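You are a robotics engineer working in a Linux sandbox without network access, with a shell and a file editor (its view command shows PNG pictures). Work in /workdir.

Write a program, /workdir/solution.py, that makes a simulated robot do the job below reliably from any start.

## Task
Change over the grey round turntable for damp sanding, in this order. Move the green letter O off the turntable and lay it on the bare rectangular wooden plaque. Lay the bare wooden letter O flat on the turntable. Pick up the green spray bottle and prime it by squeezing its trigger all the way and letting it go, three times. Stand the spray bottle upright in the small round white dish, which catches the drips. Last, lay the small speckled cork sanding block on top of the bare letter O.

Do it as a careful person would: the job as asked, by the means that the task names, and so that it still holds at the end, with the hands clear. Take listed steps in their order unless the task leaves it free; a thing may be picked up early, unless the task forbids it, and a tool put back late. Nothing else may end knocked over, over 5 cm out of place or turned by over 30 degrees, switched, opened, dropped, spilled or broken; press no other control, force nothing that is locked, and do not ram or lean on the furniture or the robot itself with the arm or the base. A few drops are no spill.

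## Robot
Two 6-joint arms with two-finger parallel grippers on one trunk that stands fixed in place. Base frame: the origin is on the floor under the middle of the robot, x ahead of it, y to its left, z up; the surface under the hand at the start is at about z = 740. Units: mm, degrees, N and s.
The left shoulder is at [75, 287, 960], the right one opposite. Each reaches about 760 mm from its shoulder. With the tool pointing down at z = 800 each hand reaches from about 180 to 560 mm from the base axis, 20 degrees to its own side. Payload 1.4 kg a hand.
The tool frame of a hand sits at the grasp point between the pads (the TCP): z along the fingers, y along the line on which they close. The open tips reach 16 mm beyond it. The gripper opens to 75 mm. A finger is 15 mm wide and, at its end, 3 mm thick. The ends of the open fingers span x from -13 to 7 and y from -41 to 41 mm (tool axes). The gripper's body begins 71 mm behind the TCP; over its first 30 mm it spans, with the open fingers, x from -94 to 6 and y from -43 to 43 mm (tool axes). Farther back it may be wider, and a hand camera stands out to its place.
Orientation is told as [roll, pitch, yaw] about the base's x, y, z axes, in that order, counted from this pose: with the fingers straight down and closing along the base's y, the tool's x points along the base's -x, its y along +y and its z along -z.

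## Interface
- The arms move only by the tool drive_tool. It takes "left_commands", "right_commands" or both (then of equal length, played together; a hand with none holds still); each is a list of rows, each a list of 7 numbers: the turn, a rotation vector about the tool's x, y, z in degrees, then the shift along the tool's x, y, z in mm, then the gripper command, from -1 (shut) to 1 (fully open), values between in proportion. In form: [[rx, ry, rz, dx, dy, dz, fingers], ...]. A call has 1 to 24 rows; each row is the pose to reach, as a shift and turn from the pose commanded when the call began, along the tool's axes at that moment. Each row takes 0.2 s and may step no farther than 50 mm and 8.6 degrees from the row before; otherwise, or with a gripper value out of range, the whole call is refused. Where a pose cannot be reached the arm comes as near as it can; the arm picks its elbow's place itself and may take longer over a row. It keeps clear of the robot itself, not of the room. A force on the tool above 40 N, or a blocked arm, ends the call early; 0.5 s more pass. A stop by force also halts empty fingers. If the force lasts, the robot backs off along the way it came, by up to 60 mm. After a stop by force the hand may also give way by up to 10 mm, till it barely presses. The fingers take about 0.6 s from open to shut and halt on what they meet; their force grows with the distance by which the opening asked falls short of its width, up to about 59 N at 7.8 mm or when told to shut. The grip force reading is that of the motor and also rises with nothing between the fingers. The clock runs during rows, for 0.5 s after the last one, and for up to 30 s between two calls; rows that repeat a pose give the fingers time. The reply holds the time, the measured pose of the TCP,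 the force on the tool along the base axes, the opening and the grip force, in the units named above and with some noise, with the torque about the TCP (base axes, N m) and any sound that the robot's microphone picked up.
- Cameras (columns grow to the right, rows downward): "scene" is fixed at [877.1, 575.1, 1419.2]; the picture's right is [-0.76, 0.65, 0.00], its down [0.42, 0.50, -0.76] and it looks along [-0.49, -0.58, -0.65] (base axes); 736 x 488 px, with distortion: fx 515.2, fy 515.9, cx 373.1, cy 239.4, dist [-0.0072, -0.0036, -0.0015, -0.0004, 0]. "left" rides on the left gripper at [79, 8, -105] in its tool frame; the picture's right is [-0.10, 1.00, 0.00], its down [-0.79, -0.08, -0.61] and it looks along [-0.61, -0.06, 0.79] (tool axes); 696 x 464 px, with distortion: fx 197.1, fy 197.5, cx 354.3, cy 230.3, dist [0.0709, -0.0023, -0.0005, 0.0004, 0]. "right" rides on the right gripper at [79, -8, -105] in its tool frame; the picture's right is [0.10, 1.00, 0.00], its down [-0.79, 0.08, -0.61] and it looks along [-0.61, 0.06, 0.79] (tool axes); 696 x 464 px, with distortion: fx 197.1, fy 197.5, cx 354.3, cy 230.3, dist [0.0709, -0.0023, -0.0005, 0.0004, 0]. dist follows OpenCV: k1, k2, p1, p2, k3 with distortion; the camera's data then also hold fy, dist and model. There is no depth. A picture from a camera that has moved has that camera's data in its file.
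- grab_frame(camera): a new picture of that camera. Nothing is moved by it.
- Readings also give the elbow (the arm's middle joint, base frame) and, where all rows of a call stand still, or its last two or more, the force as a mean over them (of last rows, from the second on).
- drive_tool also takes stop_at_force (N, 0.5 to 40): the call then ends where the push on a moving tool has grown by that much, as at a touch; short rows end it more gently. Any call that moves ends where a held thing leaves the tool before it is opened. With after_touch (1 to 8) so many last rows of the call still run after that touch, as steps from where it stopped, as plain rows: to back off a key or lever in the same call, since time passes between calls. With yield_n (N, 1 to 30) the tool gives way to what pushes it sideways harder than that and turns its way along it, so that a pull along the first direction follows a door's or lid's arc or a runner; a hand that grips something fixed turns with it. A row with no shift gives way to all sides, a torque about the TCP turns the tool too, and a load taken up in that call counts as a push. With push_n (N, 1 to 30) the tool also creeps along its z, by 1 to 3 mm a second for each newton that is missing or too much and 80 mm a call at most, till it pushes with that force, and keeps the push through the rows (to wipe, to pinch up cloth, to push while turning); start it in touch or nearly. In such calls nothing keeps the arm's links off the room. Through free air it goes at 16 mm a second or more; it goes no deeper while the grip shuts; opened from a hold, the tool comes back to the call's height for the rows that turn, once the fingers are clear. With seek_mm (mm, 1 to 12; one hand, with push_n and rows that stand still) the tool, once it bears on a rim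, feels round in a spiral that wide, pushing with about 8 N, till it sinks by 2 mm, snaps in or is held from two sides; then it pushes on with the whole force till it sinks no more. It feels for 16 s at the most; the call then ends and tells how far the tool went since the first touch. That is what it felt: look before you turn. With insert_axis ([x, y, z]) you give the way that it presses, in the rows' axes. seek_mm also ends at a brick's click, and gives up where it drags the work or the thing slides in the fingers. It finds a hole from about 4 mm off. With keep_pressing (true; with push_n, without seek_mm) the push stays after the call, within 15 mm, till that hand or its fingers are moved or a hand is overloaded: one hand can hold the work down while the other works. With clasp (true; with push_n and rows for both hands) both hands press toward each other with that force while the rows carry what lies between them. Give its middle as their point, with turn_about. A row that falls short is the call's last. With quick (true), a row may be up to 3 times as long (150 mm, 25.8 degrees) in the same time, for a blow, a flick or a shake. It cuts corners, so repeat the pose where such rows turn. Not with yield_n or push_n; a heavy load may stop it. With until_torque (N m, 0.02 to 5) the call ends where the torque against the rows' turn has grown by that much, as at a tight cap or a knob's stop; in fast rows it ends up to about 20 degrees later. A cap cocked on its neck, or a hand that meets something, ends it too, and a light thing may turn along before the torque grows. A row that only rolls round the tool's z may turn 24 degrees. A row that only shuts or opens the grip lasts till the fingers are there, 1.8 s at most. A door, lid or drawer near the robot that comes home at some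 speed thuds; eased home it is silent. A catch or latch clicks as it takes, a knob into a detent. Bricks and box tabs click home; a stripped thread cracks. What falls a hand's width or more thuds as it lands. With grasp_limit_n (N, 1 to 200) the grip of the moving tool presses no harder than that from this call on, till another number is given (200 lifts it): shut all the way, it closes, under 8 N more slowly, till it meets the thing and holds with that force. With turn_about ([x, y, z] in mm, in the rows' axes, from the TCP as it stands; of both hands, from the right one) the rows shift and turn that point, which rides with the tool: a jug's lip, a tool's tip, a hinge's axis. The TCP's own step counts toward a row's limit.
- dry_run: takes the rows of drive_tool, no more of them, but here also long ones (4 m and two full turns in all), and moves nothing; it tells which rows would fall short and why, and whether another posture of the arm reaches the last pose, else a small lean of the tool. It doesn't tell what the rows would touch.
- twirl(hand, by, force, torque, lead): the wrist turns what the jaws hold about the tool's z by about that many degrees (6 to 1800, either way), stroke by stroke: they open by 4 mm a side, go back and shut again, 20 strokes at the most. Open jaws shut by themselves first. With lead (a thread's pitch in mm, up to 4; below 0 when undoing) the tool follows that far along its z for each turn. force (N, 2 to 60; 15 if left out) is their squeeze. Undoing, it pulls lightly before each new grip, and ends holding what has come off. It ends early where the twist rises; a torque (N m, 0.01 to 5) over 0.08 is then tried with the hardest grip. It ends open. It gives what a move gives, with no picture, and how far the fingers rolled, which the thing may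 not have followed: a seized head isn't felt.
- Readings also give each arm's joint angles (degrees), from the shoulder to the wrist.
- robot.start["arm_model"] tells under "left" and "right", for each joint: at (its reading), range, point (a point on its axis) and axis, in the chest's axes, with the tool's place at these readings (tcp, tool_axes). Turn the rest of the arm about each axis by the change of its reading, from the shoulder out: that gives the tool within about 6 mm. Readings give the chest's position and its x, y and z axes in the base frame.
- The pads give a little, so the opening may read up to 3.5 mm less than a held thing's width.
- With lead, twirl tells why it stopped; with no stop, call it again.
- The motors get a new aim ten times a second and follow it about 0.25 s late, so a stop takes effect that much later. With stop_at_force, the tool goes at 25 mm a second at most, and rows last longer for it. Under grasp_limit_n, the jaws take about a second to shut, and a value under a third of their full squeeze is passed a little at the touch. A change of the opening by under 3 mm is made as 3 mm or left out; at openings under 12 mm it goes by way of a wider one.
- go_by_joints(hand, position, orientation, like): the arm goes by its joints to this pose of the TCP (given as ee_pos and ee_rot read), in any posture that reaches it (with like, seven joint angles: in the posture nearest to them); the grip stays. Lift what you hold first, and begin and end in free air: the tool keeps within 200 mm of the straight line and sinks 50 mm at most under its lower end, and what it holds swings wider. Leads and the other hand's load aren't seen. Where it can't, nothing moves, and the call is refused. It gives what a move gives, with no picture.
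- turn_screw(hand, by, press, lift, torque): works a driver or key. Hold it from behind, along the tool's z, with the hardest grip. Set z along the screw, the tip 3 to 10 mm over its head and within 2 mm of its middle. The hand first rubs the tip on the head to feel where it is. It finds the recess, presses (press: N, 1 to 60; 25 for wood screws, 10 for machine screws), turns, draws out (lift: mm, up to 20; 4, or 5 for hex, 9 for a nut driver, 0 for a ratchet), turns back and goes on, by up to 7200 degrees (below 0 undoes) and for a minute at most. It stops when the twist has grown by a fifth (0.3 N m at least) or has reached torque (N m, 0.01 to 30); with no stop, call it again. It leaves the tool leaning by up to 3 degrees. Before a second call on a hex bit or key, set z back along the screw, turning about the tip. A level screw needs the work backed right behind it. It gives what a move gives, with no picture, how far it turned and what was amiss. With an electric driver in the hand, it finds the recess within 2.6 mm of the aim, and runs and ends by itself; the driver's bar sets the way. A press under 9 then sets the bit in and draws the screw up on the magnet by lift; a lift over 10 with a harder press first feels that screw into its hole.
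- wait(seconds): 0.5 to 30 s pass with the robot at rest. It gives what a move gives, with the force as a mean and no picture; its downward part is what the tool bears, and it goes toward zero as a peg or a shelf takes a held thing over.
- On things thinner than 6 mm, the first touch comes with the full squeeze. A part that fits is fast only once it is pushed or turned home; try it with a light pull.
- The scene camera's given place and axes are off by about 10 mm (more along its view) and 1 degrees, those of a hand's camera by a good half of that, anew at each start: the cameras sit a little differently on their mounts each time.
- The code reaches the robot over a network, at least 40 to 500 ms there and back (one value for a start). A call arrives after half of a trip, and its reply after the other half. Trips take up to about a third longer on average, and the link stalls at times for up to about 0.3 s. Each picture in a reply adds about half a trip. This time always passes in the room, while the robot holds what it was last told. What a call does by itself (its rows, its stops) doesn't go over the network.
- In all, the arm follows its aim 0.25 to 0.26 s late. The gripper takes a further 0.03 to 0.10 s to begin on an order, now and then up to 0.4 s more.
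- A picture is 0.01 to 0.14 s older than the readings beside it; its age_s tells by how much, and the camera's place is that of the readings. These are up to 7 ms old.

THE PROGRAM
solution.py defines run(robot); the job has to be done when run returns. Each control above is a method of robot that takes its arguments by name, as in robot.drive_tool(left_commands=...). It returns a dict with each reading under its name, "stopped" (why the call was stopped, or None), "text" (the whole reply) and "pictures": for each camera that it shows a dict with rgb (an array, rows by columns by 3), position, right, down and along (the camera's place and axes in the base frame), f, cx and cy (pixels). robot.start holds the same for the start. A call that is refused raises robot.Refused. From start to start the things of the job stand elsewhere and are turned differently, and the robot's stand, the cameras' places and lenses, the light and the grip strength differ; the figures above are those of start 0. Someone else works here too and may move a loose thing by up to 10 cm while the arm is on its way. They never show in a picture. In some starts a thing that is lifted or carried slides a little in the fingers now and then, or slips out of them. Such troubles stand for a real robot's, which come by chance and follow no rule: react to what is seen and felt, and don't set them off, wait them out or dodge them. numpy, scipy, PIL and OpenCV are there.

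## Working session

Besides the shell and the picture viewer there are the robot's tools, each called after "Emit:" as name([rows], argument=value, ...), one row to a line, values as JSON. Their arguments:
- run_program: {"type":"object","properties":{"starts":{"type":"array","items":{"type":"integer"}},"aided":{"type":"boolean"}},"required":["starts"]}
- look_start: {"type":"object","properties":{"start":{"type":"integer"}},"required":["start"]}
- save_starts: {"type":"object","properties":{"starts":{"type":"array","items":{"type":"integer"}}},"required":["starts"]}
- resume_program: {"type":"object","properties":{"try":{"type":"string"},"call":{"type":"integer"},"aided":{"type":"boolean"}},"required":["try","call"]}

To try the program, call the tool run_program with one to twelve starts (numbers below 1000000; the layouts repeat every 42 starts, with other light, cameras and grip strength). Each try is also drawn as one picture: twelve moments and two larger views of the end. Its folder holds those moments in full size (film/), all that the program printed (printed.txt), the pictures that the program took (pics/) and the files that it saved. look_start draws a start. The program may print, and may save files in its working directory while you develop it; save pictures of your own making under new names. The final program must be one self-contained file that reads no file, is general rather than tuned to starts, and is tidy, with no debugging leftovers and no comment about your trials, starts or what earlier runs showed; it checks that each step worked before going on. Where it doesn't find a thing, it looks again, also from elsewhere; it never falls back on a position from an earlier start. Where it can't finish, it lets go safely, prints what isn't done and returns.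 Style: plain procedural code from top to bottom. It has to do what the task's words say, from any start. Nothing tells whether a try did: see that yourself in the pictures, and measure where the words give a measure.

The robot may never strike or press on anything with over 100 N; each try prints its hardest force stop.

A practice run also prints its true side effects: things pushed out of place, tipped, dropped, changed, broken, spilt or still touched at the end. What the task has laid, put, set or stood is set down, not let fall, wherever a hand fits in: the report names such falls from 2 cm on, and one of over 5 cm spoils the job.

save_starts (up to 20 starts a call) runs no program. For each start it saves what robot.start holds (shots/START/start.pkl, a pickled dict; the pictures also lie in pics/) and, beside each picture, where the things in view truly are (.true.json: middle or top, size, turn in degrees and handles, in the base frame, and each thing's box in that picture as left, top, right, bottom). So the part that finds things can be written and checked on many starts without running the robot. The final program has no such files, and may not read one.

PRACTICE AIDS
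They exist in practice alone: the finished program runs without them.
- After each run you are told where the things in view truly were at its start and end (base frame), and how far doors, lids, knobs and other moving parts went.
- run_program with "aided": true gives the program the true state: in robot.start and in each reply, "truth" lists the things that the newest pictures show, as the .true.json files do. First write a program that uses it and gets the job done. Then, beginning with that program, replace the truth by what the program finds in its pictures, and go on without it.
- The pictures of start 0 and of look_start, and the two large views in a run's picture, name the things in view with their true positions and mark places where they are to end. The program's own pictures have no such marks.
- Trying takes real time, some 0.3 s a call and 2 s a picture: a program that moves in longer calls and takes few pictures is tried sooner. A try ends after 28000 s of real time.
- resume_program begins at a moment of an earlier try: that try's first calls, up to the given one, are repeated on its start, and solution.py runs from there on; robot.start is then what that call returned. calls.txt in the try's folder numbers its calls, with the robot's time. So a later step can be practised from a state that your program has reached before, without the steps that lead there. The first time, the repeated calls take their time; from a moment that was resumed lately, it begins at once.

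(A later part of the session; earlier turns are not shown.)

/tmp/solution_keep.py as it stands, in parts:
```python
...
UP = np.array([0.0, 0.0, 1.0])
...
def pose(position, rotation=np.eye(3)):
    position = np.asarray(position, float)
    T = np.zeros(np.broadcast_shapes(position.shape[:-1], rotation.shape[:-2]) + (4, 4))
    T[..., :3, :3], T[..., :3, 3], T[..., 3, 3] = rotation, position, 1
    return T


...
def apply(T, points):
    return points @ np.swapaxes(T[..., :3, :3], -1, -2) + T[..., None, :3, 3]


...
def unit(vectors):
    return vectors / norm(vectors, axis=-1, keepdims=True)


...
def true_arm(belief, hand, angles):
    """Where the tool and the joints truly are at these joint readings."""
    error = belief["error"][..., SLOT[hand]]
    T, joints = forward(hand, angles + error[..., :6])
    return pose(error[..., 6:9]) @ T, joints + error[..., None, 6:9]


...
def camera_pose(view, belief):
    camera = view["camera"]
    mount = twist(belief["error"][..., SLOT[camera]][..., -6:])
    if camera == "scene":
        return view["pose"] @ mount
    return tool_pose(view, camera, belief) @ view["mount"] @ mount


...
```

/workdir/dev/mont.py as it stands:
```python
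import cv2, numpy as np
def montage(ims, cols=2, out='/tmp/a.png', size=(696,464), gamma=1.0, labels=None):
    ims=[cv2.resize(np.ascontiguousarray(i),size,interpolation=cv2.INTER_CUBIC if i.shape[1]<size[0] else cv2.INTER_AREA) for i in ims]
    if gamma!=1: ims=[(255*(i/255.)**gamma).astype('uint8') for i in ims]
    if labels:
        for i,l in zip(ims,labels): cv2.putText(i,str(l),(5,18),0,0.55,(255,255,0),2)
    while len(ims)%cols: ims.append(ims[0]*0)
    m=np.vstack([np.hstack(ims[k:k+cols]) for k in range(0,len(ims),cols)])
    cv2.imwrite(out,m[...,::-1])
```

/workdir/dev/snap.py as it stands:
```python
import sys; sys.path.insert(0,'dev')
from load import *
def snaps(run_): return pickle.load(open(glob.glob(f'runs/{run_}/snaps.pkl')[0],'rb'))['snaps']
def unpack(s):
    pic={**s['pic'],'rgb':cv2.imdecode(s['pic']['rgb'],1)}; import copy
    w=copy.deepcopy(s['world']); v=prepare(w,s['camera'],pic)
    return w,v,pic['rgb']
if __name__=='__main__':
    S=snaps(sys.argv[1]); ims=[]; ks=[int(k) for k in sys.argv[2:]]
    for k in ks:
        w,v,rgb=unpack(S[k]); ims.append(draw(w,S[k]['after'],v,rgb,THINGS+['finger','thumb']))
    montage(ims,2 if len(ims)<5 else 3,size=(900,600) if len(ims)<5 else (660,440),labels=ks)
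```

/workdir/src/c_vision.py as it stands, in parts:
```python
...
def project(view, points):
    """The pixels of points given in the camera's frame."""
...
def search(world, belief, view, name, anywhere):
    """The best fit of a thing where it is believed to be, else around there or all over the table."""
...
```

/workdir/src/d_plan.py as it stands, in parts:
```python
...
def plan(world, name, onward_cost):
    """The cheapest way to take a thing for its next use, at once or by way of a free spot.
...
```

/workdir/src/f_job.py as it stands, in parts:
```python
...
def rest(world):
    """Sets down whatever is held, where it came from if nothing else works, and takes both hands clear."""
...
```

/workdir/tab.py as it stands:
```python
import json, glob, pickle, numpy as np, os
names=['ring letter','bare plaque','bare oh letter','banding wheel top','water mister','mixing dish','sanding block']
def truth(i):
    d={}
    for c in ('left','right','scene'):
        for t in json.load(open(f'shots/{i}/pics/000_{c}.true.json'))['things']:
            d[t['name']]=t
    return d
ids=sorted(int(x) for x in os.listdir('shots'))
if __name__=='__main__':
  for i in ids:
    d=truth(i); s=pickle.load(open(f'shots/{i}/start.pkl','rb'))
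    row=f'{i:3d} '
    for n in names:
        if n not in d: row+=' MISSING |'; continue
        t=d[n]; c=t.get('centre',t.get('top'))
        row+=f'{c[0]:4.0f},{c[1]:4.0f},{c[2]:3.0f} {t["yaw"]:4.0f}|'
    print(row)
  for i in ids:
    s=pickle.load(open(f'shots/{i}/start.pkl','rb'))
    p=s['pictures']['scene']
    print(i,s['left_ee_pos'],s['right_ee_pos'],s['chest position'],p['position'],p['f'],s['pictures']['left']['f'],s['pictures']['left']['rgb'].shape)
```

```bash
cd /workdir; sed -n 60,130p src/a_geometry.py; sed -n 226,266p src/a_geometry.py; cat dev/load.py; ls runs/029_start42/film
```

```text
def level(T, height):
    """A pose stood upright at a height, with its heading kept."""
    return pose([*T[:2, 3], height], turn("z", np.degrees(np.arctan2(T[1, 0], T[0, 0]))))


def upright(T, lean=20):
    return T[2, 2] > np.cos(np.radians(lean))


def unit(vectors):
    return vectors / norm(vectors, axis=-1, keepdims=True)


def ramp(value, zero, one):
    return np.clip((value - zero) / (one - zero), 0, 1)


# ---------------------------------------------------------------- shapes
# A shape is a list of parts. A part is a stack of rounded rectangles, each given as
# (z, x from, x to, y from, y to, corner radius), with a colour and perhaps a hole through it.

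def slab(bottom, top, half_x, half_y, radius):
    return [(z, -half_x, half_x, -half_y, half_y, radius) for z in (bottom, top)]


def turned(profile, x=0):
    return [(z, x - r, x + r, -r, r, r) for z, r in profile]


def skin(rows, step):
    """Rings of points on the side of a stack, with their normals."""
    z = np.linspace(rows[0, 0], rows[-1, 0], max(2, int((rows[-1, 0] - rows[0, 0]) / step) + 1))
    x0, x1, y0, y1, r = (np.interp(z, rows[:, 0], rows[:, k])[:, None] for k in range(1, 6))
    half = (x1 - x0) / 2 - r, (y1 - y0) / 2 - r
    corners = np.array([(1, 1), (-1, 1), (-1, -1), (1, -1), (1, 1)])
    ring = []
    for k in range(4):
        ring += [(*corners[k], k + t) for t in np.linspace(0, 1, 2 + int(1.57 * r.max() / step))]
        ring += [(*(corners[k] * (1 - t) + corners[k + 1] * t), k + 1)
                 for t in np.linspace(0, 1, 1 + int(2 * half[k % 2].max() / step))[1:-1]]
    u, v, quarter = np.array(ring).T
    cos, sin = np.cos(quarter * np.pi / 2), np.sin(quarter * np.pi / 2)
    x, y = (x0 + x1) / 2 + u * half[0] + r * cos, (y0 + y1) / 2 + v * half[1] + r * sin
    normals = np.stack(np.broadcast_arrays(cos, sin, -np.gradient(x * cos + y * sin, z, axis=0)), -1)
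    return np.stack(np.broadcast_arrays(x, y, z[:, None]), -1), unit(normals)


def part(rows, colour=None, hole=None, step=4):
    rows = np.array(rows, float)
    hole = None if hole is None else np.array(hole, float)
    skins = [skin(rows, step)] if colour else []
    if hole is not None:
        points, normals = skin(hole, step)
        skins.append((points, -normals))
    return {"rows": rows, "hole": hole, "colour": colour, "skins": skins,
            "low": rows[:, [1, 3, 0]].min(0), "high": rows[:, [2, 4, 0]].max(0)}


def side_distance(rows, points):
    x0, x1, y0, y1, r = (np.interp(points[..., 2], rows[:, 0], rows[:, k]) for k in range(1, 6))
    a = np.abs(points[..., 0] - (x0 + x1) / 2) - (x1 - x0) / 2 + r
    b = np.abs(points[..., 1] - (y0 + y1) / 2) - (y1 - y0) / 2 + r
    return corner_distance(a, b) - r


def corner_distance(a, b):
    return np.hypot(np.maximum(a, 0), np.maximum(b, 0)) + np.minimum(np.maximum(a, b), 0)


def part_distance(piece, points):


def arm_axes(heading):
    """The level directions along and across an arm that is swung to a heading (radians)."""
    cos, sin = np.cos(heading), np.sin(heading)
    return np.stack([cos, sin, 0 * cos], -1), np.stack([-sin, cos, 0 * cos], -1)


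def forward(hand, angles):
    """The tool pose, and the points of shoulder, elbow and both wrist joints."""
    q = np.radians(np.moveaxis(angles, -1, 0))[..., None]
    side = SIDE[hand]
    along, across = arm_axes(-side * q[0, ..., 0])
    pitch = q[1] + q[2] + q[3]
    upper, fore, link, normal = (np.sin(a) * along + np.cos(a) * UP for a in
                                 (q[1], q[1] + q[2] - FOREARM_BEND, pitch, pitch + np.pi / 2))
    joints = np.cumsum([[60, 300 * side, 960] + 20 * along, UPPER_ARM * upper, FOREARM * fore, 74 * link], 0)
    z = np.sin(q[4]) * link - side * np.cos(q[4]) * across
    x = np.cos(q[5]) * normal - side * np.sin(q[5]) * np.cross(z, normal)
    return pose(joints[3] + 166.3 * z + 44 * x, np.stack([x, np.cross(z, x), z], -1)), np.moveaxis(joints, 0, -2)


def backward(hand, T):
    """The joint angles for a tool pose, and how many mm the arm could stretch farther."""
    side = SIDE[hand]
    x, z = T[..., :3, 0], T[..., :3, 2]
    wrist = T[..., :3, 3] - 166.3 * z - 44 * x - [60, 300 * side, 960]
    heading = np.arctan2(wrist[..., 1], wrist[..., 0])
    along, across = arm_axes(heading)
    pitch = (np.arctan2((z * along).sum(-1), z[..., 2]) + np.pi / 2) % (2 * np.pi) - np.pi / 2
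    normal = np.cos(pitch)[..., None] * along - np.sin(pitch)[..., None] * UP
    yaw = np.arccos(np.clip(-side * (z * across).sum(-1), -1, 1))
    roll = np.arctan2(-side * (x * np.cross(z, normal)).sum(-1), (x * normal).sum(-1))
    out = np.hypot(wrist[..., 0], wrist[..., 1]) - 20 - 74 * np.sin(pitch)
    high = wrist[..., 2] - 74 * np.cos(pitch)
    span = np.hypot(out, high)
    bend = np.arccos(np.clip((span ** 2 - UPPER_ARM ** 2 - FOREARM ** 2) / (2 * UPPER_ARM * FOREARM), -1, 1))
    shoulder = np.arctan2(out, high) - np.arctan2(FOREARM * np.sin(bend), UPPER_ARM + FOREARM * np.cos(bend))
    elbow = bend + FOREARM_BEND
    angles = np.stack([-side * heading, shoulder, elbow, pitch - shoulder - elbow, yaw, roll], -1)
    return np.degrees(angles), UPPER_ARM + FOREARM - span
import sys,pickle,time,glob,os; sys.path.insert(0,'dev'); sys.path.insert(0,'.')
exec(compile(''.join(open(f).read() for f in sorted(glob.glob('/workdir/src/[a-f]_*.py'))),'all','exec'))
from tab import truth, ids
from mont import montage
np.set_printoptions(precision=1,suppress=True,linewidth=200)
NAMES={'green O':'ring letter','bare O':'bare oh letter','plaque':'bare plaque','block':'sanding block','dish':'mixing dish','turntable':'banding wheel top','bottle':'water mister'}
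def true_poses(things):
    d={t['name']:t for t in things}; out={}
    for k,n in NAMES.items():
        if n not in d: continue
        t=d[n]; c=t.get('centre',t.get('top'))
        out[k]=pose([c[0],c[1],t['foot_top_z'][0] if 'foot_top_z' in t else 740],turn('z',t['yaw']))
    if 'bottle' in out: out['bottle']=out['bottle']@pose([8.7,0,0])
    return out
def rpose(r,hand): return pose(r[hand+'_ee_pos'],turn('xyz',r[hand+'_ee_rot'])@DOWN)
def mkworld(s):
    import types
    return first_world(types.SimpleNamespace(start=s))
def perr(name,T,U):
    d=T[:3,3]-U[:3,3]; a=untwist(inv(U)@T)[5]; p={'bottle':360}.get(name,180)
    return norm(d), 0 if name in('dish','turntable') else (a+p/2)%p-p/2
def draw(w,b,v,rgb,names,zoom=2):
    im=cv2.resize(rgb,None,fx=zoom,fy=zoom,interpolation=cv2.INTER_CUBIC)
    e=expected_edges(b,v,names)
    if e:
      for p,c in zip(e['pixel'],e['crease']): cv2.circle(im,tuple(int(x) for x in np.round(((p+.5)*zoom-.5)*16)),14,(0,0,255) if c else (255,0,0),-1,cv2.LINE_AA,4)
    return im
00_0s.png
01_103s.png
02_215s.png
03_397s.png
04_497s.png
05_608s.png
06_797s.png
07_900s.png
08_1006s.png
09_1116s.png
10_1212s.png
11_1301s.png
```

```bash
cd /workdir; sed -n 1,128p src/b_belief.py | sed -n '/def true_arm/,$p'; grep -n "def project" -A14 src/c_vision.py
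```

```text
def true_arm(belief, hand, angles):
    """Where the tool and the joints truly are at these joint readings."""
    error = belief["error"][..., SLOT[hand]]
    T, joints = forward(hand, angles + error[..., :6])
    return pose(error[..., 6:9]) @ T, joints + error[..., None, 6:9]


def readings_for(belief, hand, T):
    """The joint readings that put the tool truly at a pose, and the margin to the arm's limits."""
    error = belief["error"][SLOT[hand]]
    angles, stretch = backward(hand, pose(-error[6:9]) @ T)
    angles = angles - error[:6]
    return angles, np.minimum(stretch / 1.5, np.minimum(angles - JOINT_LOW, JOINT_HIGH - angles).min(-1))


def tool_pose(moment, hand, belief=None):
    """Where a tool is in the world as it is now, or as it was when a picture was taken."""
    return true_arm(belief or moment["belief"], hand, moment["angles"][hand])[0]


def thing_pose(moment, name, belief=None):
    belief = belief or moment["belief"]
    holder = belief["holder"][name]
    return tool_pose(moment, holder, belief) @ belief["place"][name] if holder else belief["place"][name]


def camera_pose(view, belief):
    camera = view["camera"]
    mount = twist(belief["error"][..., SLOT[camera]][..., -6:])
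    if camera == "scene":
        return view["pose"] @ mount
    return tool_pose(view, camera, belief) @ view["mount"] @ mount


def held(world, hand):
    return next((name for name, holder in world["belief"]["holder"].items() if holder == hand), None)


def finger_solids(T, width):
    return [("finger", T @ pose([0, width / 2, 0])), ("thumb", T @ pose([0, -width / 2, 0]))]


def arm_solids(belief, hand, angles, width):
    """One arm as (shape, pose) pairs, its camera last."""
    T, joints = true_arm(belief, hand, angles)
    solids = [("shoulder", pose(joints[0]))]
    for shape, a, b in zip(("upper arm", "forearm", "wrist"), joints, joints[1:]):
        solids.append((shape, pose(a, Rotation.align_vectors(b - a, UP)[0].as_matrix())))
    return solids + finger_solids(T, width) + [("palm", T), ("camera", T)]


def all_solids(view, belief):
    """Everything known that can stand in a camera's way."""
    solids = [("stand", np.eye(4))] + [(name, thing_pose(view, name, belief)) for name in belief["place"]]
    for hand in SIDE:
        arm = arm_solids(belief, hand, view["angles"][hand], view["width"][hand])
        solids += arm[:-1] if hand == view["camera"] else arm
    return solids


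def ground(belief, name, points):
    """The height at which a thing would rest with its middle over each point."""
    height = np.full(points.shape[:-1], TABLE)
    for other in CARRIERS.get(name, ()):
        if other in belief["place"] and not belief["holder"][other]:
            T = belief["place"][other]
            over = side_distance(SHAPES[other][0]["rows"][-1:], apply(inv(T), points)) < 0
            height = np.where(over, np.maximum(height, T[2, 3] + TOPS[other]), height)
    return height


CARRIERS = {"green O": ["turntable", "plaque"], "bare O": ["turntable"], "bottle": ["dish"],
            "block": ["turntable", "bare O"]}
42:def project(view, points):
43-    """The pixels of points given in the camera's frame."""
44-    x, y = (np.clip(points[..., k] / np.maximum(points[..., 2], 1), -3, 3) for k in (0, 1))
45-    k1, k2, p1, p2, k3 = view["lens"]
46-    r = x * x + y * y
47-    gain = 1 + r * (k1 + r * (k2 + r * k3))
48-    bent = [x * gain + 2 * p1 * x * y + p2 * (r + 2 * x * x), y * gain + p1 * (r + 2 * y * y) + 2 * p2 * x * y]
49-    return np.stack(bent, -1) * view["focal"] + view["centre"]
50-
51-
52-def in_frame(view, pixels):
53-    return ((pixels > 3) & (pixels < np.array(view["image"].shape[1::-1]) - 4)).all(-1)
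54-
55-
56-def sample(image, pixels):
```

```bash
cd /workdir; cat > dev/t16.py <<'E'
import sys; sys.path.insert(0,'dev')
from snap import *
def link4(b,h,q):
    T,j=true_arm(b,h,q); link=unit(j[3]-j[2]); a=unit(np.r_[(j[2]-j[0])[:2],0]); across=np.cross(UP,a)
    n=np.cross(across,link)
    return pose(j[3],np.stack([n,np.cross(link,n),link],-1)),T
if __name__=='__main__':
  ims=[];lab=[]
  for run_,ks in [('029_start42',[36,24,73,74]),('029_start43',None),('029_start49',None)]:
    S=snaps(run_)
    if ks is None: ks=[k for k,s in enumerate(S) if s['camera']=='scene' and any(s['world']['belief']['holder'].values())][::2][:4]
    for k in ks:
        s=S[k]; w,v,rgb=unpack(s); b=s['after']; h=[x for x in b['holder'].values() if x][0]
        L,T=link4(b,h,s['world']['angles'][h]); C=inv(camera_pose(v,b)); Z=5
        P=lambda F,p:project(v,apply(C@F,np.array(p,float)))
        c=P(L,[[0,0,20]])[0]; x0,y0=int(c[0]-60),int(c[1]-60)
        M=np.array([[Z,0,-x0*Z+Z/2],[0,Z,-y0*Z+Z/2]],float)
        im=cv2.warpAffine((255*(rgb/255.)**0.6).astype(np.uint8),M,(120*Z,120*Z),flags=cv2.INTER_CUBIC)
        def line(F,a,b_,col):
            p=(P(F,[a,b_])-[x0,y0]+.5)*Z; cv2.line(im,tuple(p[0].astype(int)),tuple(p[1].astype(int)),col,1,cv2.LINE_AA)
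        line(L,[0,0,0],[80,0,0],(255,0,0)); line(L,[0,0,0],[-80,0,0],(255,0,255)); line(L,[0,0,0],[0,0,-74],(0,0,255)); line(L,[0,-40,-74],[0,40,-74],(0,255,0))
        for x in (-80,-40,40,80): line(L,[x,-30,0],[x,30,0],(255,255,0))
        ims.append(im); lab.append('%s %d'%(run_[-2:],k))
  montage(ims,4,size=(500,500),labels=lab)
E
python dev/t16.py
```

```text
(no output)
```

View /tmp/a.png

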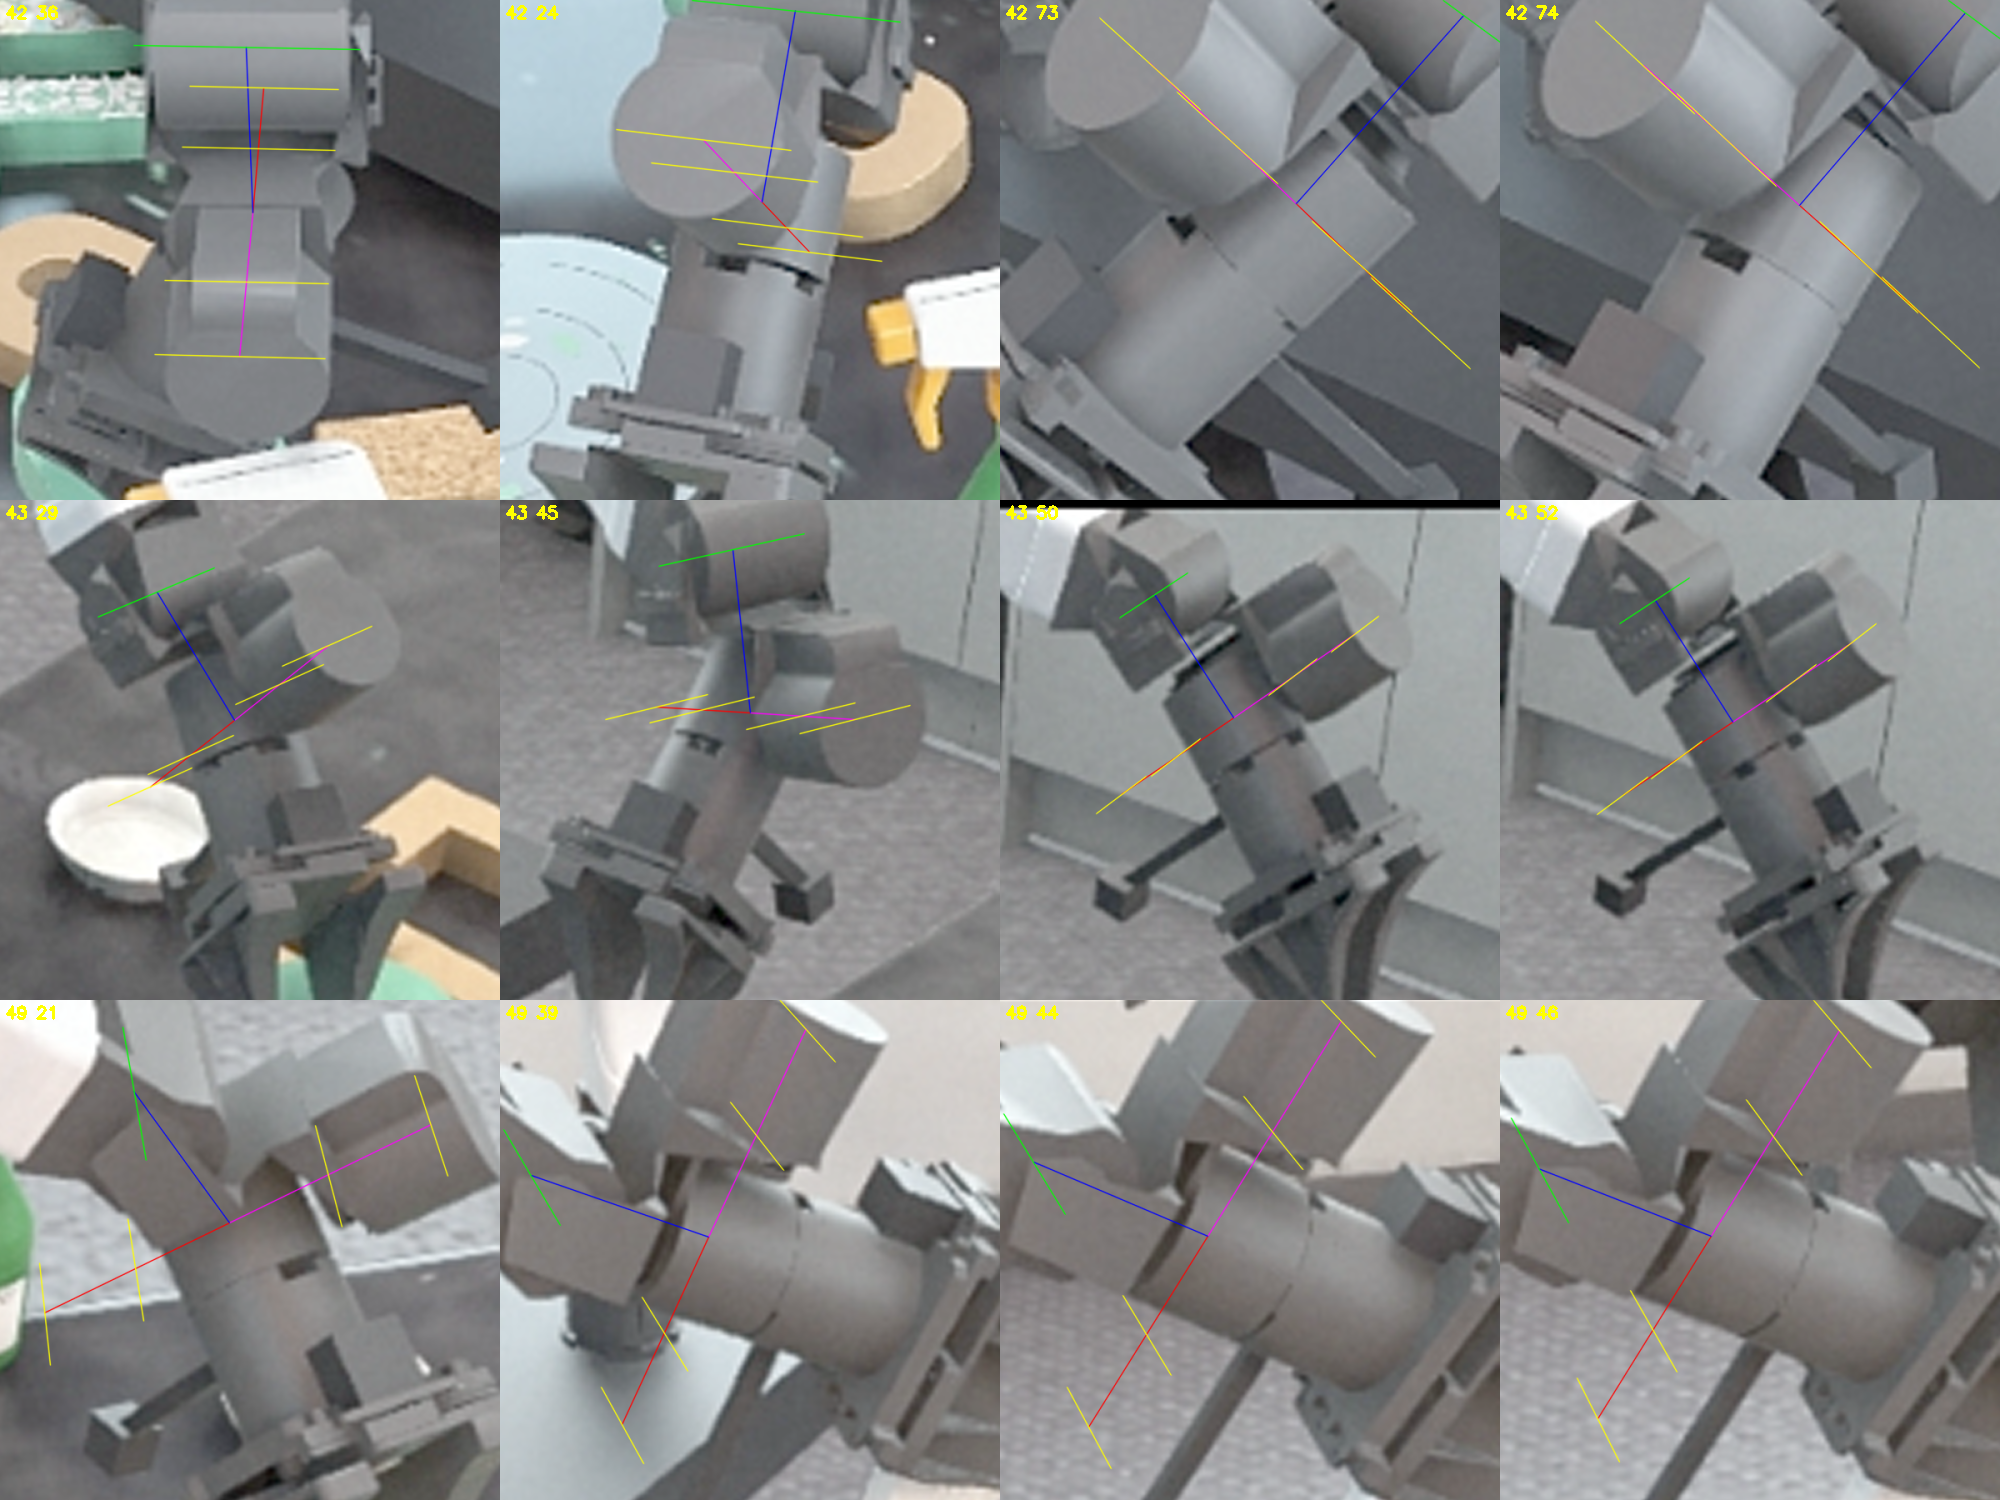

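```bash
cd /workdir; cat > dev/t17.py <<'E'
import glob,re,sys
for f in sorted(glob.glob('runs/0[2-9][0-9]_start*/log.txt')+glob.glob('runs/01[1278]_start*/log.txt')):
    L=open(f).read().split('\n'); plan=None
    for i,l in enumerate(L):
        m=re.search(r"< plan \['(green O|bare O)'\] cost (\S+) (\w+) \[.*\] h(\S+) t(\d+) spot (\S+)",l)
        if m: plan=m.groups(); got=False; lastz=None
        m=re.search(r"drive . \d+ \[\s*(\S+)\s+(\S+)\s+(\S+)\s*\] w (\S+) f (\S+)",l)
        if m and plan and not got:
            z,w,fo=float(m[3]),float(m[4]),float(m[5])
            if w>20 and fo>20:
                got=True; rest=[]
                for k in L[i+1:i+60]:
                    if '< plan' in k: break
                    mm=re.search(plan[0][:3]+r"\(\S+ t(\d+)/",k)
                    if mm: rest.append(mm[1])
                    if '!!' in k and ('pick' in k or 'set_down' in k): rest.append(k.split('Error(')[-1][:30])
                if w>38.3 or abs(z-lastz)>6 or any(len(r)>2 or int(r)>8 for r in rest): print(f[5:-8],*plan,'w',w,'dz %.0f'%(z-lastz),rest[:7])
            lastz=z
E
python dev/t17.py; cat dev/t8.py
```

```text
011_start0 green O 7.4 right -35 60 False w 46.5 dz 2 ['7', '4', '4', '1']
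011_start0 bare O 0.0 right 96 36 False w 36.4 dz -0 ['0', "'the bare O slipped out of the"]
011_start1 green O 3.1 left -44 47 False w 45.4 dz 2 ["'the green O slipped out of th"]
011_start1 green O 2.9 left -35 47 False w 46.4 dz 0 ['3', '1', '1', '0']
011_start2 green O 5.7 right 29 56 False w 43.5 dz -0 ['13', '6', '2', '2', '2', '0']
011_start3 green O 11.8 left -44 56 False w 45.0 dz 2 ['9', '13', '13', '9', '11', "'the green O met something bef", '12']
011_start5 green O 5.0 right 50 56 False w 44.4 dz 1 ['7', '3', '3', '2']
017_start0 green O 18.1 right -35 56 False w 46.8 dz 1 ['8', '3', '3', '4']
017_start29 green O 19.8 left -69 64 False w 23.9 dz 3 ["'the bottle found no rest')", "'the bottle found no rest')", "'the bottle found no rest')"]
017_start34 green O 50.9 right 8 36 [ w 41.0 dz -2 ['1', '1', '1', '0']
017_start34 green O 30.5 right -23 64 False w 36.1 dz -2 ['1', '0', '0', '1', "'the green O met something bef", '1', '1']
017_start4 green O 13.1 right 57 36 [545. w 36.1 dz -8 ['1', '1', '1', '0']
018_start13 green O 13.5 left -61 36 False w 43.8 dz -0 ['1', '1', '1', '1']
018_start37 green O 31.8 right 14 56 False w 46.4 dz 1 ['10', '9', '9', '7']
027_start32 green O 0.9 left -56 51 False w 35.7 dz 0 ["'the green O slipped out of th"]
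027_start32 green O 1.4 left -56 56 False w 38.4 dz -0 ['1', '1', '1', '1']
027_start32 bare O 0.0 left 2 27 False w 35.7 dz -2 ['1', "'the bare O slipped out of the"]
027_start33 green O 0.0 left -46 15 False w 36.3 dz -2 ["'the left arm the held thing l", '1', '1', '1']
027_start33 bare O 0.0 left -80 15 False w 36.3 dz -2 ['1', "'the bare O slipped out of the"]
027_start35 green O 0.1 left 3 42 False w 35.5 dz -0 ["'the left arm the held thing l", '1', '1', '0']
027_start35 bare O 0.5 right -61 47 False w 36.1 dz -0 ["'the bare O slipped out of the"]
027_start38 green O 10.6 right -41 60 False w 35.7 dz 0 ['1', "'the green O slipped out of th"]
027_start38 bare O 2.9 right -156 15 False w 36.3 dz -1 ["'the right arm the held thing ", '2', '2', '2']
027_start39 green O 5.7 left -82 27 False w 35.5 dz -0 ['1', "'the green O slipped out of th"]
027_start39 bare O 0.0 left -24 27 False w 35.7 dz -1 ['1', "'the bare O slipped out of the"]
027_start40 green O 0.1 left -88 36 False w 36.0 dz -0 ["'the green O slipped out of th"]
027_start40 bare O 0.0 left -26 15 False w 35.7 dz -2 ['1', "'the bare O slipped out of the"]
029_start42 green O 18.2 right -35 56 False w 42.6 dz 12 ["'the green O slipped out of th"]
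029_start42 green O 26.3 right -0 56 False w 43.9 dz 1 ['4', '28', '28', '0', '0', '5', '4']
029_start42 green O 44.7 right 129 15 [405. w 42.6 dz 0 ['1', '0', '0', '0']
029_start42 green O 20.8 right -14 56 False w 44.9 dz 1 ['15', '7', '7', '7', "'the right hand did not come i", '3', '3']
029_start46 bare O 0.0 right -14 36 False w 36.4 dz 0 ['0', "'the bare O slipped out of the"]
029_start76 green O 49.3 right -28 56 False w 47.5 dz 1 ['10', '8', '8', '11']
029_start79 green O 42.5 right 15 56 False w 46.2 dz 1 ['11', '6', '6', '8']
import sys; sys.path.insert(0,'dev')
from load import *
def desc(T):
    z=T[:3,2]; return 't%.0f'%(np.degrees(np.arccos(-z[2])))
def bend(g): return '*' if abs(g[0,1])<0.99 else ''
def gm(w,hand,name,T,op):
    g=[];m=[];o=[]
    for h in (0,20,40,60):
        a,mm=readings_for(w['belief'],hand,raised(T,h)); k,ot,wa=arm_gaps(w,hand,a,op,obstacles(w,name)); g.append(k[wa>=25].min()); m.append(mm); o.append(ot.min())
    return ('g%.0f'%min(g) if min(g)<14 else '')+('c%.0f'%min(o) if min(o)<5 else '')+('m%.0f'%min(m) if min(m)<10 else '')
def move(w,name,onward,ends):
    out=''
    for stage in range(3):
        c,hand,grasp,spot=plan(w,name,onward)
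        if hand is None: return out+'NONE ',None,None
        out+=f'{c:.0f}{hand[0]}{bend(grasp) if "O" in name else ""}{desc(thing_pose(w,name)@grasp)}{gm(w,hand,name,thing_pose(w,name)@grasp,OPENINGS[name])} '
        if spot is None: break
        out+='@%.0f%s '%(spot[2,3],gm(w,hand,name,spot@grasp,OPENINGS[name]-10)); w['belief']=with_thing(w['belief'],name,spot,RESTING)
    if ends is not None:
        c=laying_cost(w,hand,name,grasp[None],ends)[0]
        if not np.isfinite(c.min()): return out+'NOLAY ',hand,grasp
        out+='L'+gm(w,hand,name,ends[0][c.argmin()]@grasp,OPENINGS[name]-10)+' '; w['belief']=with_thing(w['belief'],name,ends[0][c.argmin()],RESTING)
    return out,hand,grasp
def job(i):
    w=pickle.load(open(f'/tmp/w{i}.pkl','rb')); out=f'{i:2d} '; t=time.time(); moved=False
    for name,target in PLACES.items():
        if 'O' in name and not moved and bottle_in_the_way(w,name,target):
            sp=spots_out_of_the_way(w); moved=True; out+='ASIDE '+move(w,'bottle',cheapest_laying(w,'bottle',sp),sp)[0]+'%s '%thing_pose(w,'bottle')[:2,3].round().astype(int)
        ends=goals(w,name,target); on=cheapest_laying(w,name,ends)
        if name=='bottle':
            o,hand,g=move(w,name,lambda arm,gs: priming_options(w,arm,gs)[0]+np.minimum(on(arm,gs),REGRASP+2),None)
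            out+=o
            if hand: out+='p%.0f '%priming_options(w,hand,g[None])[0][0]; c=laying_cost(w,hand,name,g[None],ends)[0]; out+='d%.0f '%c.min(); w['belief']=with_thing(w['belief'],name,ends[0][c.argmin()],RESTING)
        else: out+=move(w,name,on,ends)[0]
        if name=='green O':
            r=inv(thing_pose(w,target))@thing_pose(w,name); out+='>%.0f,%.0f a%.0f '%(*r[:2,3],abs(np.degrees(np.arctan2(r[1,0],r[0,0]))%180-90))
        out+='| '
    return out+'%.0fs'%(time.time()-t)
if __name__=='__main__':
    from multiprocessing import Pool
    for l in Pool(2).imap(job,[int(a) for a in sys.argv[1:] if a.isdigit()] or [i for i in ids if i<42]): print(l,flush=True)
```

```bash
cd /workdir; ls /tmp/w*.pkl | wc -l; cat dev/ed.py; sed -n 1,58p src/b_belief.py; cp -r src src_v2; time python dev/t8.py > /tmp/base.txt; cat /tmp/base.txt
```

```text
46
def sub(path, old, new):
    path='/workdir/src/'+{'a':'a_geometry','b':'b_belief','c':'c_vision','d':'d_plan','e':'e_motion','f':'f_job'}[path]+'.py' if len(path)==1 else path
    s=open(path).read(); assert s.count(old)==1,(path,old,s.count(old))
    open(path,'w').write(s.replace(old,new))
def between(path, first, last, new):
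    """replace from the start of `first` up to (not including) `last`"""
    path='/workdir/src/'+{'a':'a_geometry','b':'b_belief','c':'c_vision','d':'d_plan','e':'e_motion','f':'f_job'}[path]+'.py' if len(path)==1 else path
    s=open(path).read(); assert s.count(first)==1,(first,s.count(first)); i=s.index(first); j=s.index(last,i+1) if last else len(s)
    open(path,'w').write(s[:i]+new+s[j:])


# ---------------------------------------------------------------- what is believed
# The filter's state: the twist of the scene camera; for each arm the offsets of its six joints,
# the shift of its base and the twist of its camera; and a twist for each thing.

SLOT = {"scene": slice(0, 6), "left": slice(6, 21), "right": slice(21, 36)}
SLOT.update({name: slice(36 + 6 * k, 42 + 6 * k) for k, name in enumerate(THINGS)})
STATES = 36 + 6 * len(THINGS)
SCENE_DOUBT = [8, 8, 15, 0.9, 0.9, 0.9]
ARM_DOUBT = [0.4, 0.4, 0.7, 3.5, 1.2, 2, 6, 4, 3, 4, 4, 6, 0.5, 0.5, 0.5]
ARM_DRIFT = [0.03, 0.05, 0.05, 0.15, 0.1, 0.15, 0.3, 0.3, 0.3, 0, 0, 0, 0, 0, 0]
RESTING = [10, 10, 0.5, 0.3, 0.3, 8]
LEANING = [5, 5, 1, 4, 4, 8]
REST_DRIFT = [0.4, 0.4, 0, 0, 0, 0.3]
GRIPPED = [5, 2, 5, 3, 5, 3]
GRIP_DRIFT = [1, 0.3, 1, 0.5, 1.5, 0.5]


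def first_belief():
    """Nothing found yet. A wrist that reads wrongly in pitch still has its fingertips near their reading."""
    spread = np.diag(np.r_[SCENE_DOUBT, ARM_DOUBT, ARM_DOUBT, np.ones(STATES - 36)])
    for hand in SIDE:
        first = SLOT[hand].start
        spread[first + 6, first + 3] = 240 * np.radians(ARM_DOUBT[3])
    return {"error": np.zeros(STATES), "cov": spread @ spread.T, "place": {}, "holder": {}}


def with_thing(belief, name, place, doubt, holder=None):
    """The belief with a thing put anew: on its own, or in the tool frame of the hand that holds it."""
    cov, slot = belief["cov"].copy(), SLOT[name]
    cov[slot], cov[:, slot] = 0, 0
    cov[slot, slot] = np.diag(np.square(doubt))
    return {"error": belief["error"], "cov": cov, "place": {**belief["place"], name: place},
            "holder": {**belief["holder"], name: holder}}


def doubt_at_rest(name, T):
    """How closely a guessed place holds. A bottle may lean, unless it stands on the table."""
    return LEANING if name == "bottle" and (T[2, 3] > TABLE + 5 or not upright(T)) else RESTING


def without(belief, name):
    return {**belief, **{key: {k: v for k, v in belief[key].items() if k != name} for key in ("place", "holder")}}


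def nudged(belief, step):
    """The belief moved by one step of the state, or by many side by side."""
    places = {}
    for name, T in belief["place"].items():
        pivot = np.zeros(3) if belief["holder"][name] else T[:3, 3]
        places[name] = pose(pivot) @ twist(step[..., SLOT[name]]) @ pose(-pivot) @ T
    return {**belief, "error": belief["error"] + step, "place": places}


def true_arm(belief, hand, angles):
    """Where the tool and the joints truly are at these joint readings."""
    error = belief["error"][..., SLOT[hand]]
 0 18r*t56 L >0,9 a10 | 0rt27 L | 1lt45 p1 d0 | 1rt36 L | 5s
 1 9lt56 L >12,18 a40 | 1rt47 L | 1lt45 p1 d0 | 2rt52 L | 3s
 2 7rt27 @740 1lt47 L >0,6 a0 | 0rt36 L | 5lt75 p2 d1 | 6lt0 @740 0rt36 L | 10s
 3 10rt27 @799 4lt60 L >0,-3 a0 | 0rt36 L | 2lt60 p1 d0 | 6lt27 @740 0rt36 L | 16s
 4 ASIDE 9lt40 L [600 240] 14rt52 @740g10 6lt52 L >-18,6 a5 | 0rt36 L | 3lt75 p1 d0 | 0rt47 L | 11s
 5 9rt36 @740 3lt52 L >6,0 a0 | 0rt27 L | 3lt65 p1 d0 | 0rt42 L | 15s
 6 4lt60 L >-0,9 a0 | 6rt52 L | 2lt45 p2 d0 | 5rt52 L | 2s
 7 7rt56 L >12,-3 a30 | 0rt27 L | 3rt70 p1 d0 | 0rt42 L | 4s
 8 2lt56 L >0,-21 a0 | 0rt47 L | 4lt45 p0 d0 | 2rt47 L | 3s
 9 10rt36 @740 4lt47 L >-24,12 a10 | 0rt27 L | 1lt55 p1 d0 | 0rt42 L | 7s
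10 18lt60 L >18,-15 a30 | 3rt15 L | 4lt50 p4 d0 | 1rt42 L | 8s
11 2lt56 L >0,-3 a0 | 0rt27 L | 4lt70 p1 d0 | 0rt42 L | 4s
12 0lt36 L >0,0 a0 | 0lt27 L | 4lt25 p4 d0 | 5lt36c-2 L | 6s
13 13l*t36 L >-0,-3 a0 | 0lt36 L | 4lt30 p3 d0 | 1lt36 L | 9s
14 ASIDE 5lt50 L [630 300] 10rt47 @740 4lt52 L >-12,0 a0 | 0rt36 L | 9lt50 p1 dinf | 0rt47 L | 6s
15 ASIDE 5lt70 L [720 210] 6lt60 L >12,-6 a0 | 0rt27 L | 3lt70 p1 d0 | 0rt42 L | 3s
16 12lt64 @799 1lt56 L >0,0 a0 | 2rt52 L | 1lt40 p1 d0 | 5rt52 L | 12s
17 9rt56 L >-12,6 a80 | 0rt27 L | 1lt45 p1 d0 | 0rt36 L | 3s
18 12rt60 L >0,-9 a70 | 3rt15 L | 4lt55 p3 d0 | 1rt42 L | 5s
19 20r*t56 Lg12 >0,-3 a0 | 0rt36 L | 8rt45 @740 2lt60 p1 d0 | 0rt36 L | 18s
20 10rt56 L >-12,6 a75 | 0rt27 L | 1lt45 p1 d0 | 6lt0 @740 0rt42 L | 17s
21 1lt36 L >0,0 a10 | 0lt0 L | 1lt45 p1 d0 | 1lt15 L | 5s
22 12rt60 L >0,0 a30 | 0rt36 L | 1lt45 p1 d0 | 0rt36 L | 8s
23 15rt47 @740 1lt42 L >0,0 a0 | 0rt36 L | 7rt45 @740 1lt45 p1 d0 | 7rt47 L | 10s
24 10rt36 @799 4lt60 L >0,0 a0 | 0rt36 L | 3lt35 p2 d0 | 0rt36 L | 13s
25 12rt60 L >-12,0 a50 | 5rt52 L | 1lt45 p1 d0 | 3rt52 L | 7s
26 1lt36 Lc0 >0,3 a0 | 0lt15 L | 8lt55 p4 d0 | 0lt27 L | 7s
27 10rt47 L >12,-9 a60 | 0rt27 L | 4lt50 p3 d0 | 0rt27 L | 8s
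29 ASIDE 2lt75 L [750 240] 21lt60 Lm10 >-36,-3 a10 | 0rt27 L | 6lt75 p4 d0 | 0rt42 L | 9s
30 15rt60 L >-6,-12 a65 | 0rt27 L | 4lt35 p2 d0 | 0rt42 L | 11s
31 ASIDE 2lt75 L [750 270] 13rt47 @740 5lt52 L >-12,3 a5 | 0rt42 L | 6lt75 p4 d0 | 1rt47 L | 14s
32 2lt47 Lc1 >0,-15 a10 | 0lt27 L | 1lt45 p1 d0 | 5lt15 L | 4s
33 0lt15 L >0,0 a0 | 0lt15 L | 5lt55 p4 d0 | 0lt15 L | 8s
34 46r*t56 Lg10m6 >-36,-3 a35 | 0rt36 L | 4lt45 p4 d0 | 0rt36 L | 11s
35 0lt42 L >-0,12 a0 | 0rt47 L | 3lt20 p3 d0 | 2lt47 L | 3s
36 0rt15 L >0,0 a0 | 1rt15 L | 1rt45 p1 d0 | 0rt0 L | 6s
37 ASIDE 12lt55 L [630 150] 42r*t56 Lm5 >36,-18 a20 | 1rt42 L | 6lt75 p3 d0 | 0rt47 L | 8s
38 11rt60 L >-12,9 a20 | 0rt27 L | 6lt40 p4 d1 | 0rt36 L | 6s
39 6lt15g8 L >-12,-3 a0 | 0lt27 L | 2lt45 p2 d0 | 5lt15 L | 4s
40 0lt27 L >0,0 a0 | 0lt15 L | 2lt35 p2 d0 | 0lt15 L | 7s
41 0lt36 L >0,0 a0 | 0lt0 L | 2lt40 p1 d0 | 1lt15 L | 7s
real	2m42.491s
user	5m17.328s
sys	0m2.655s
```

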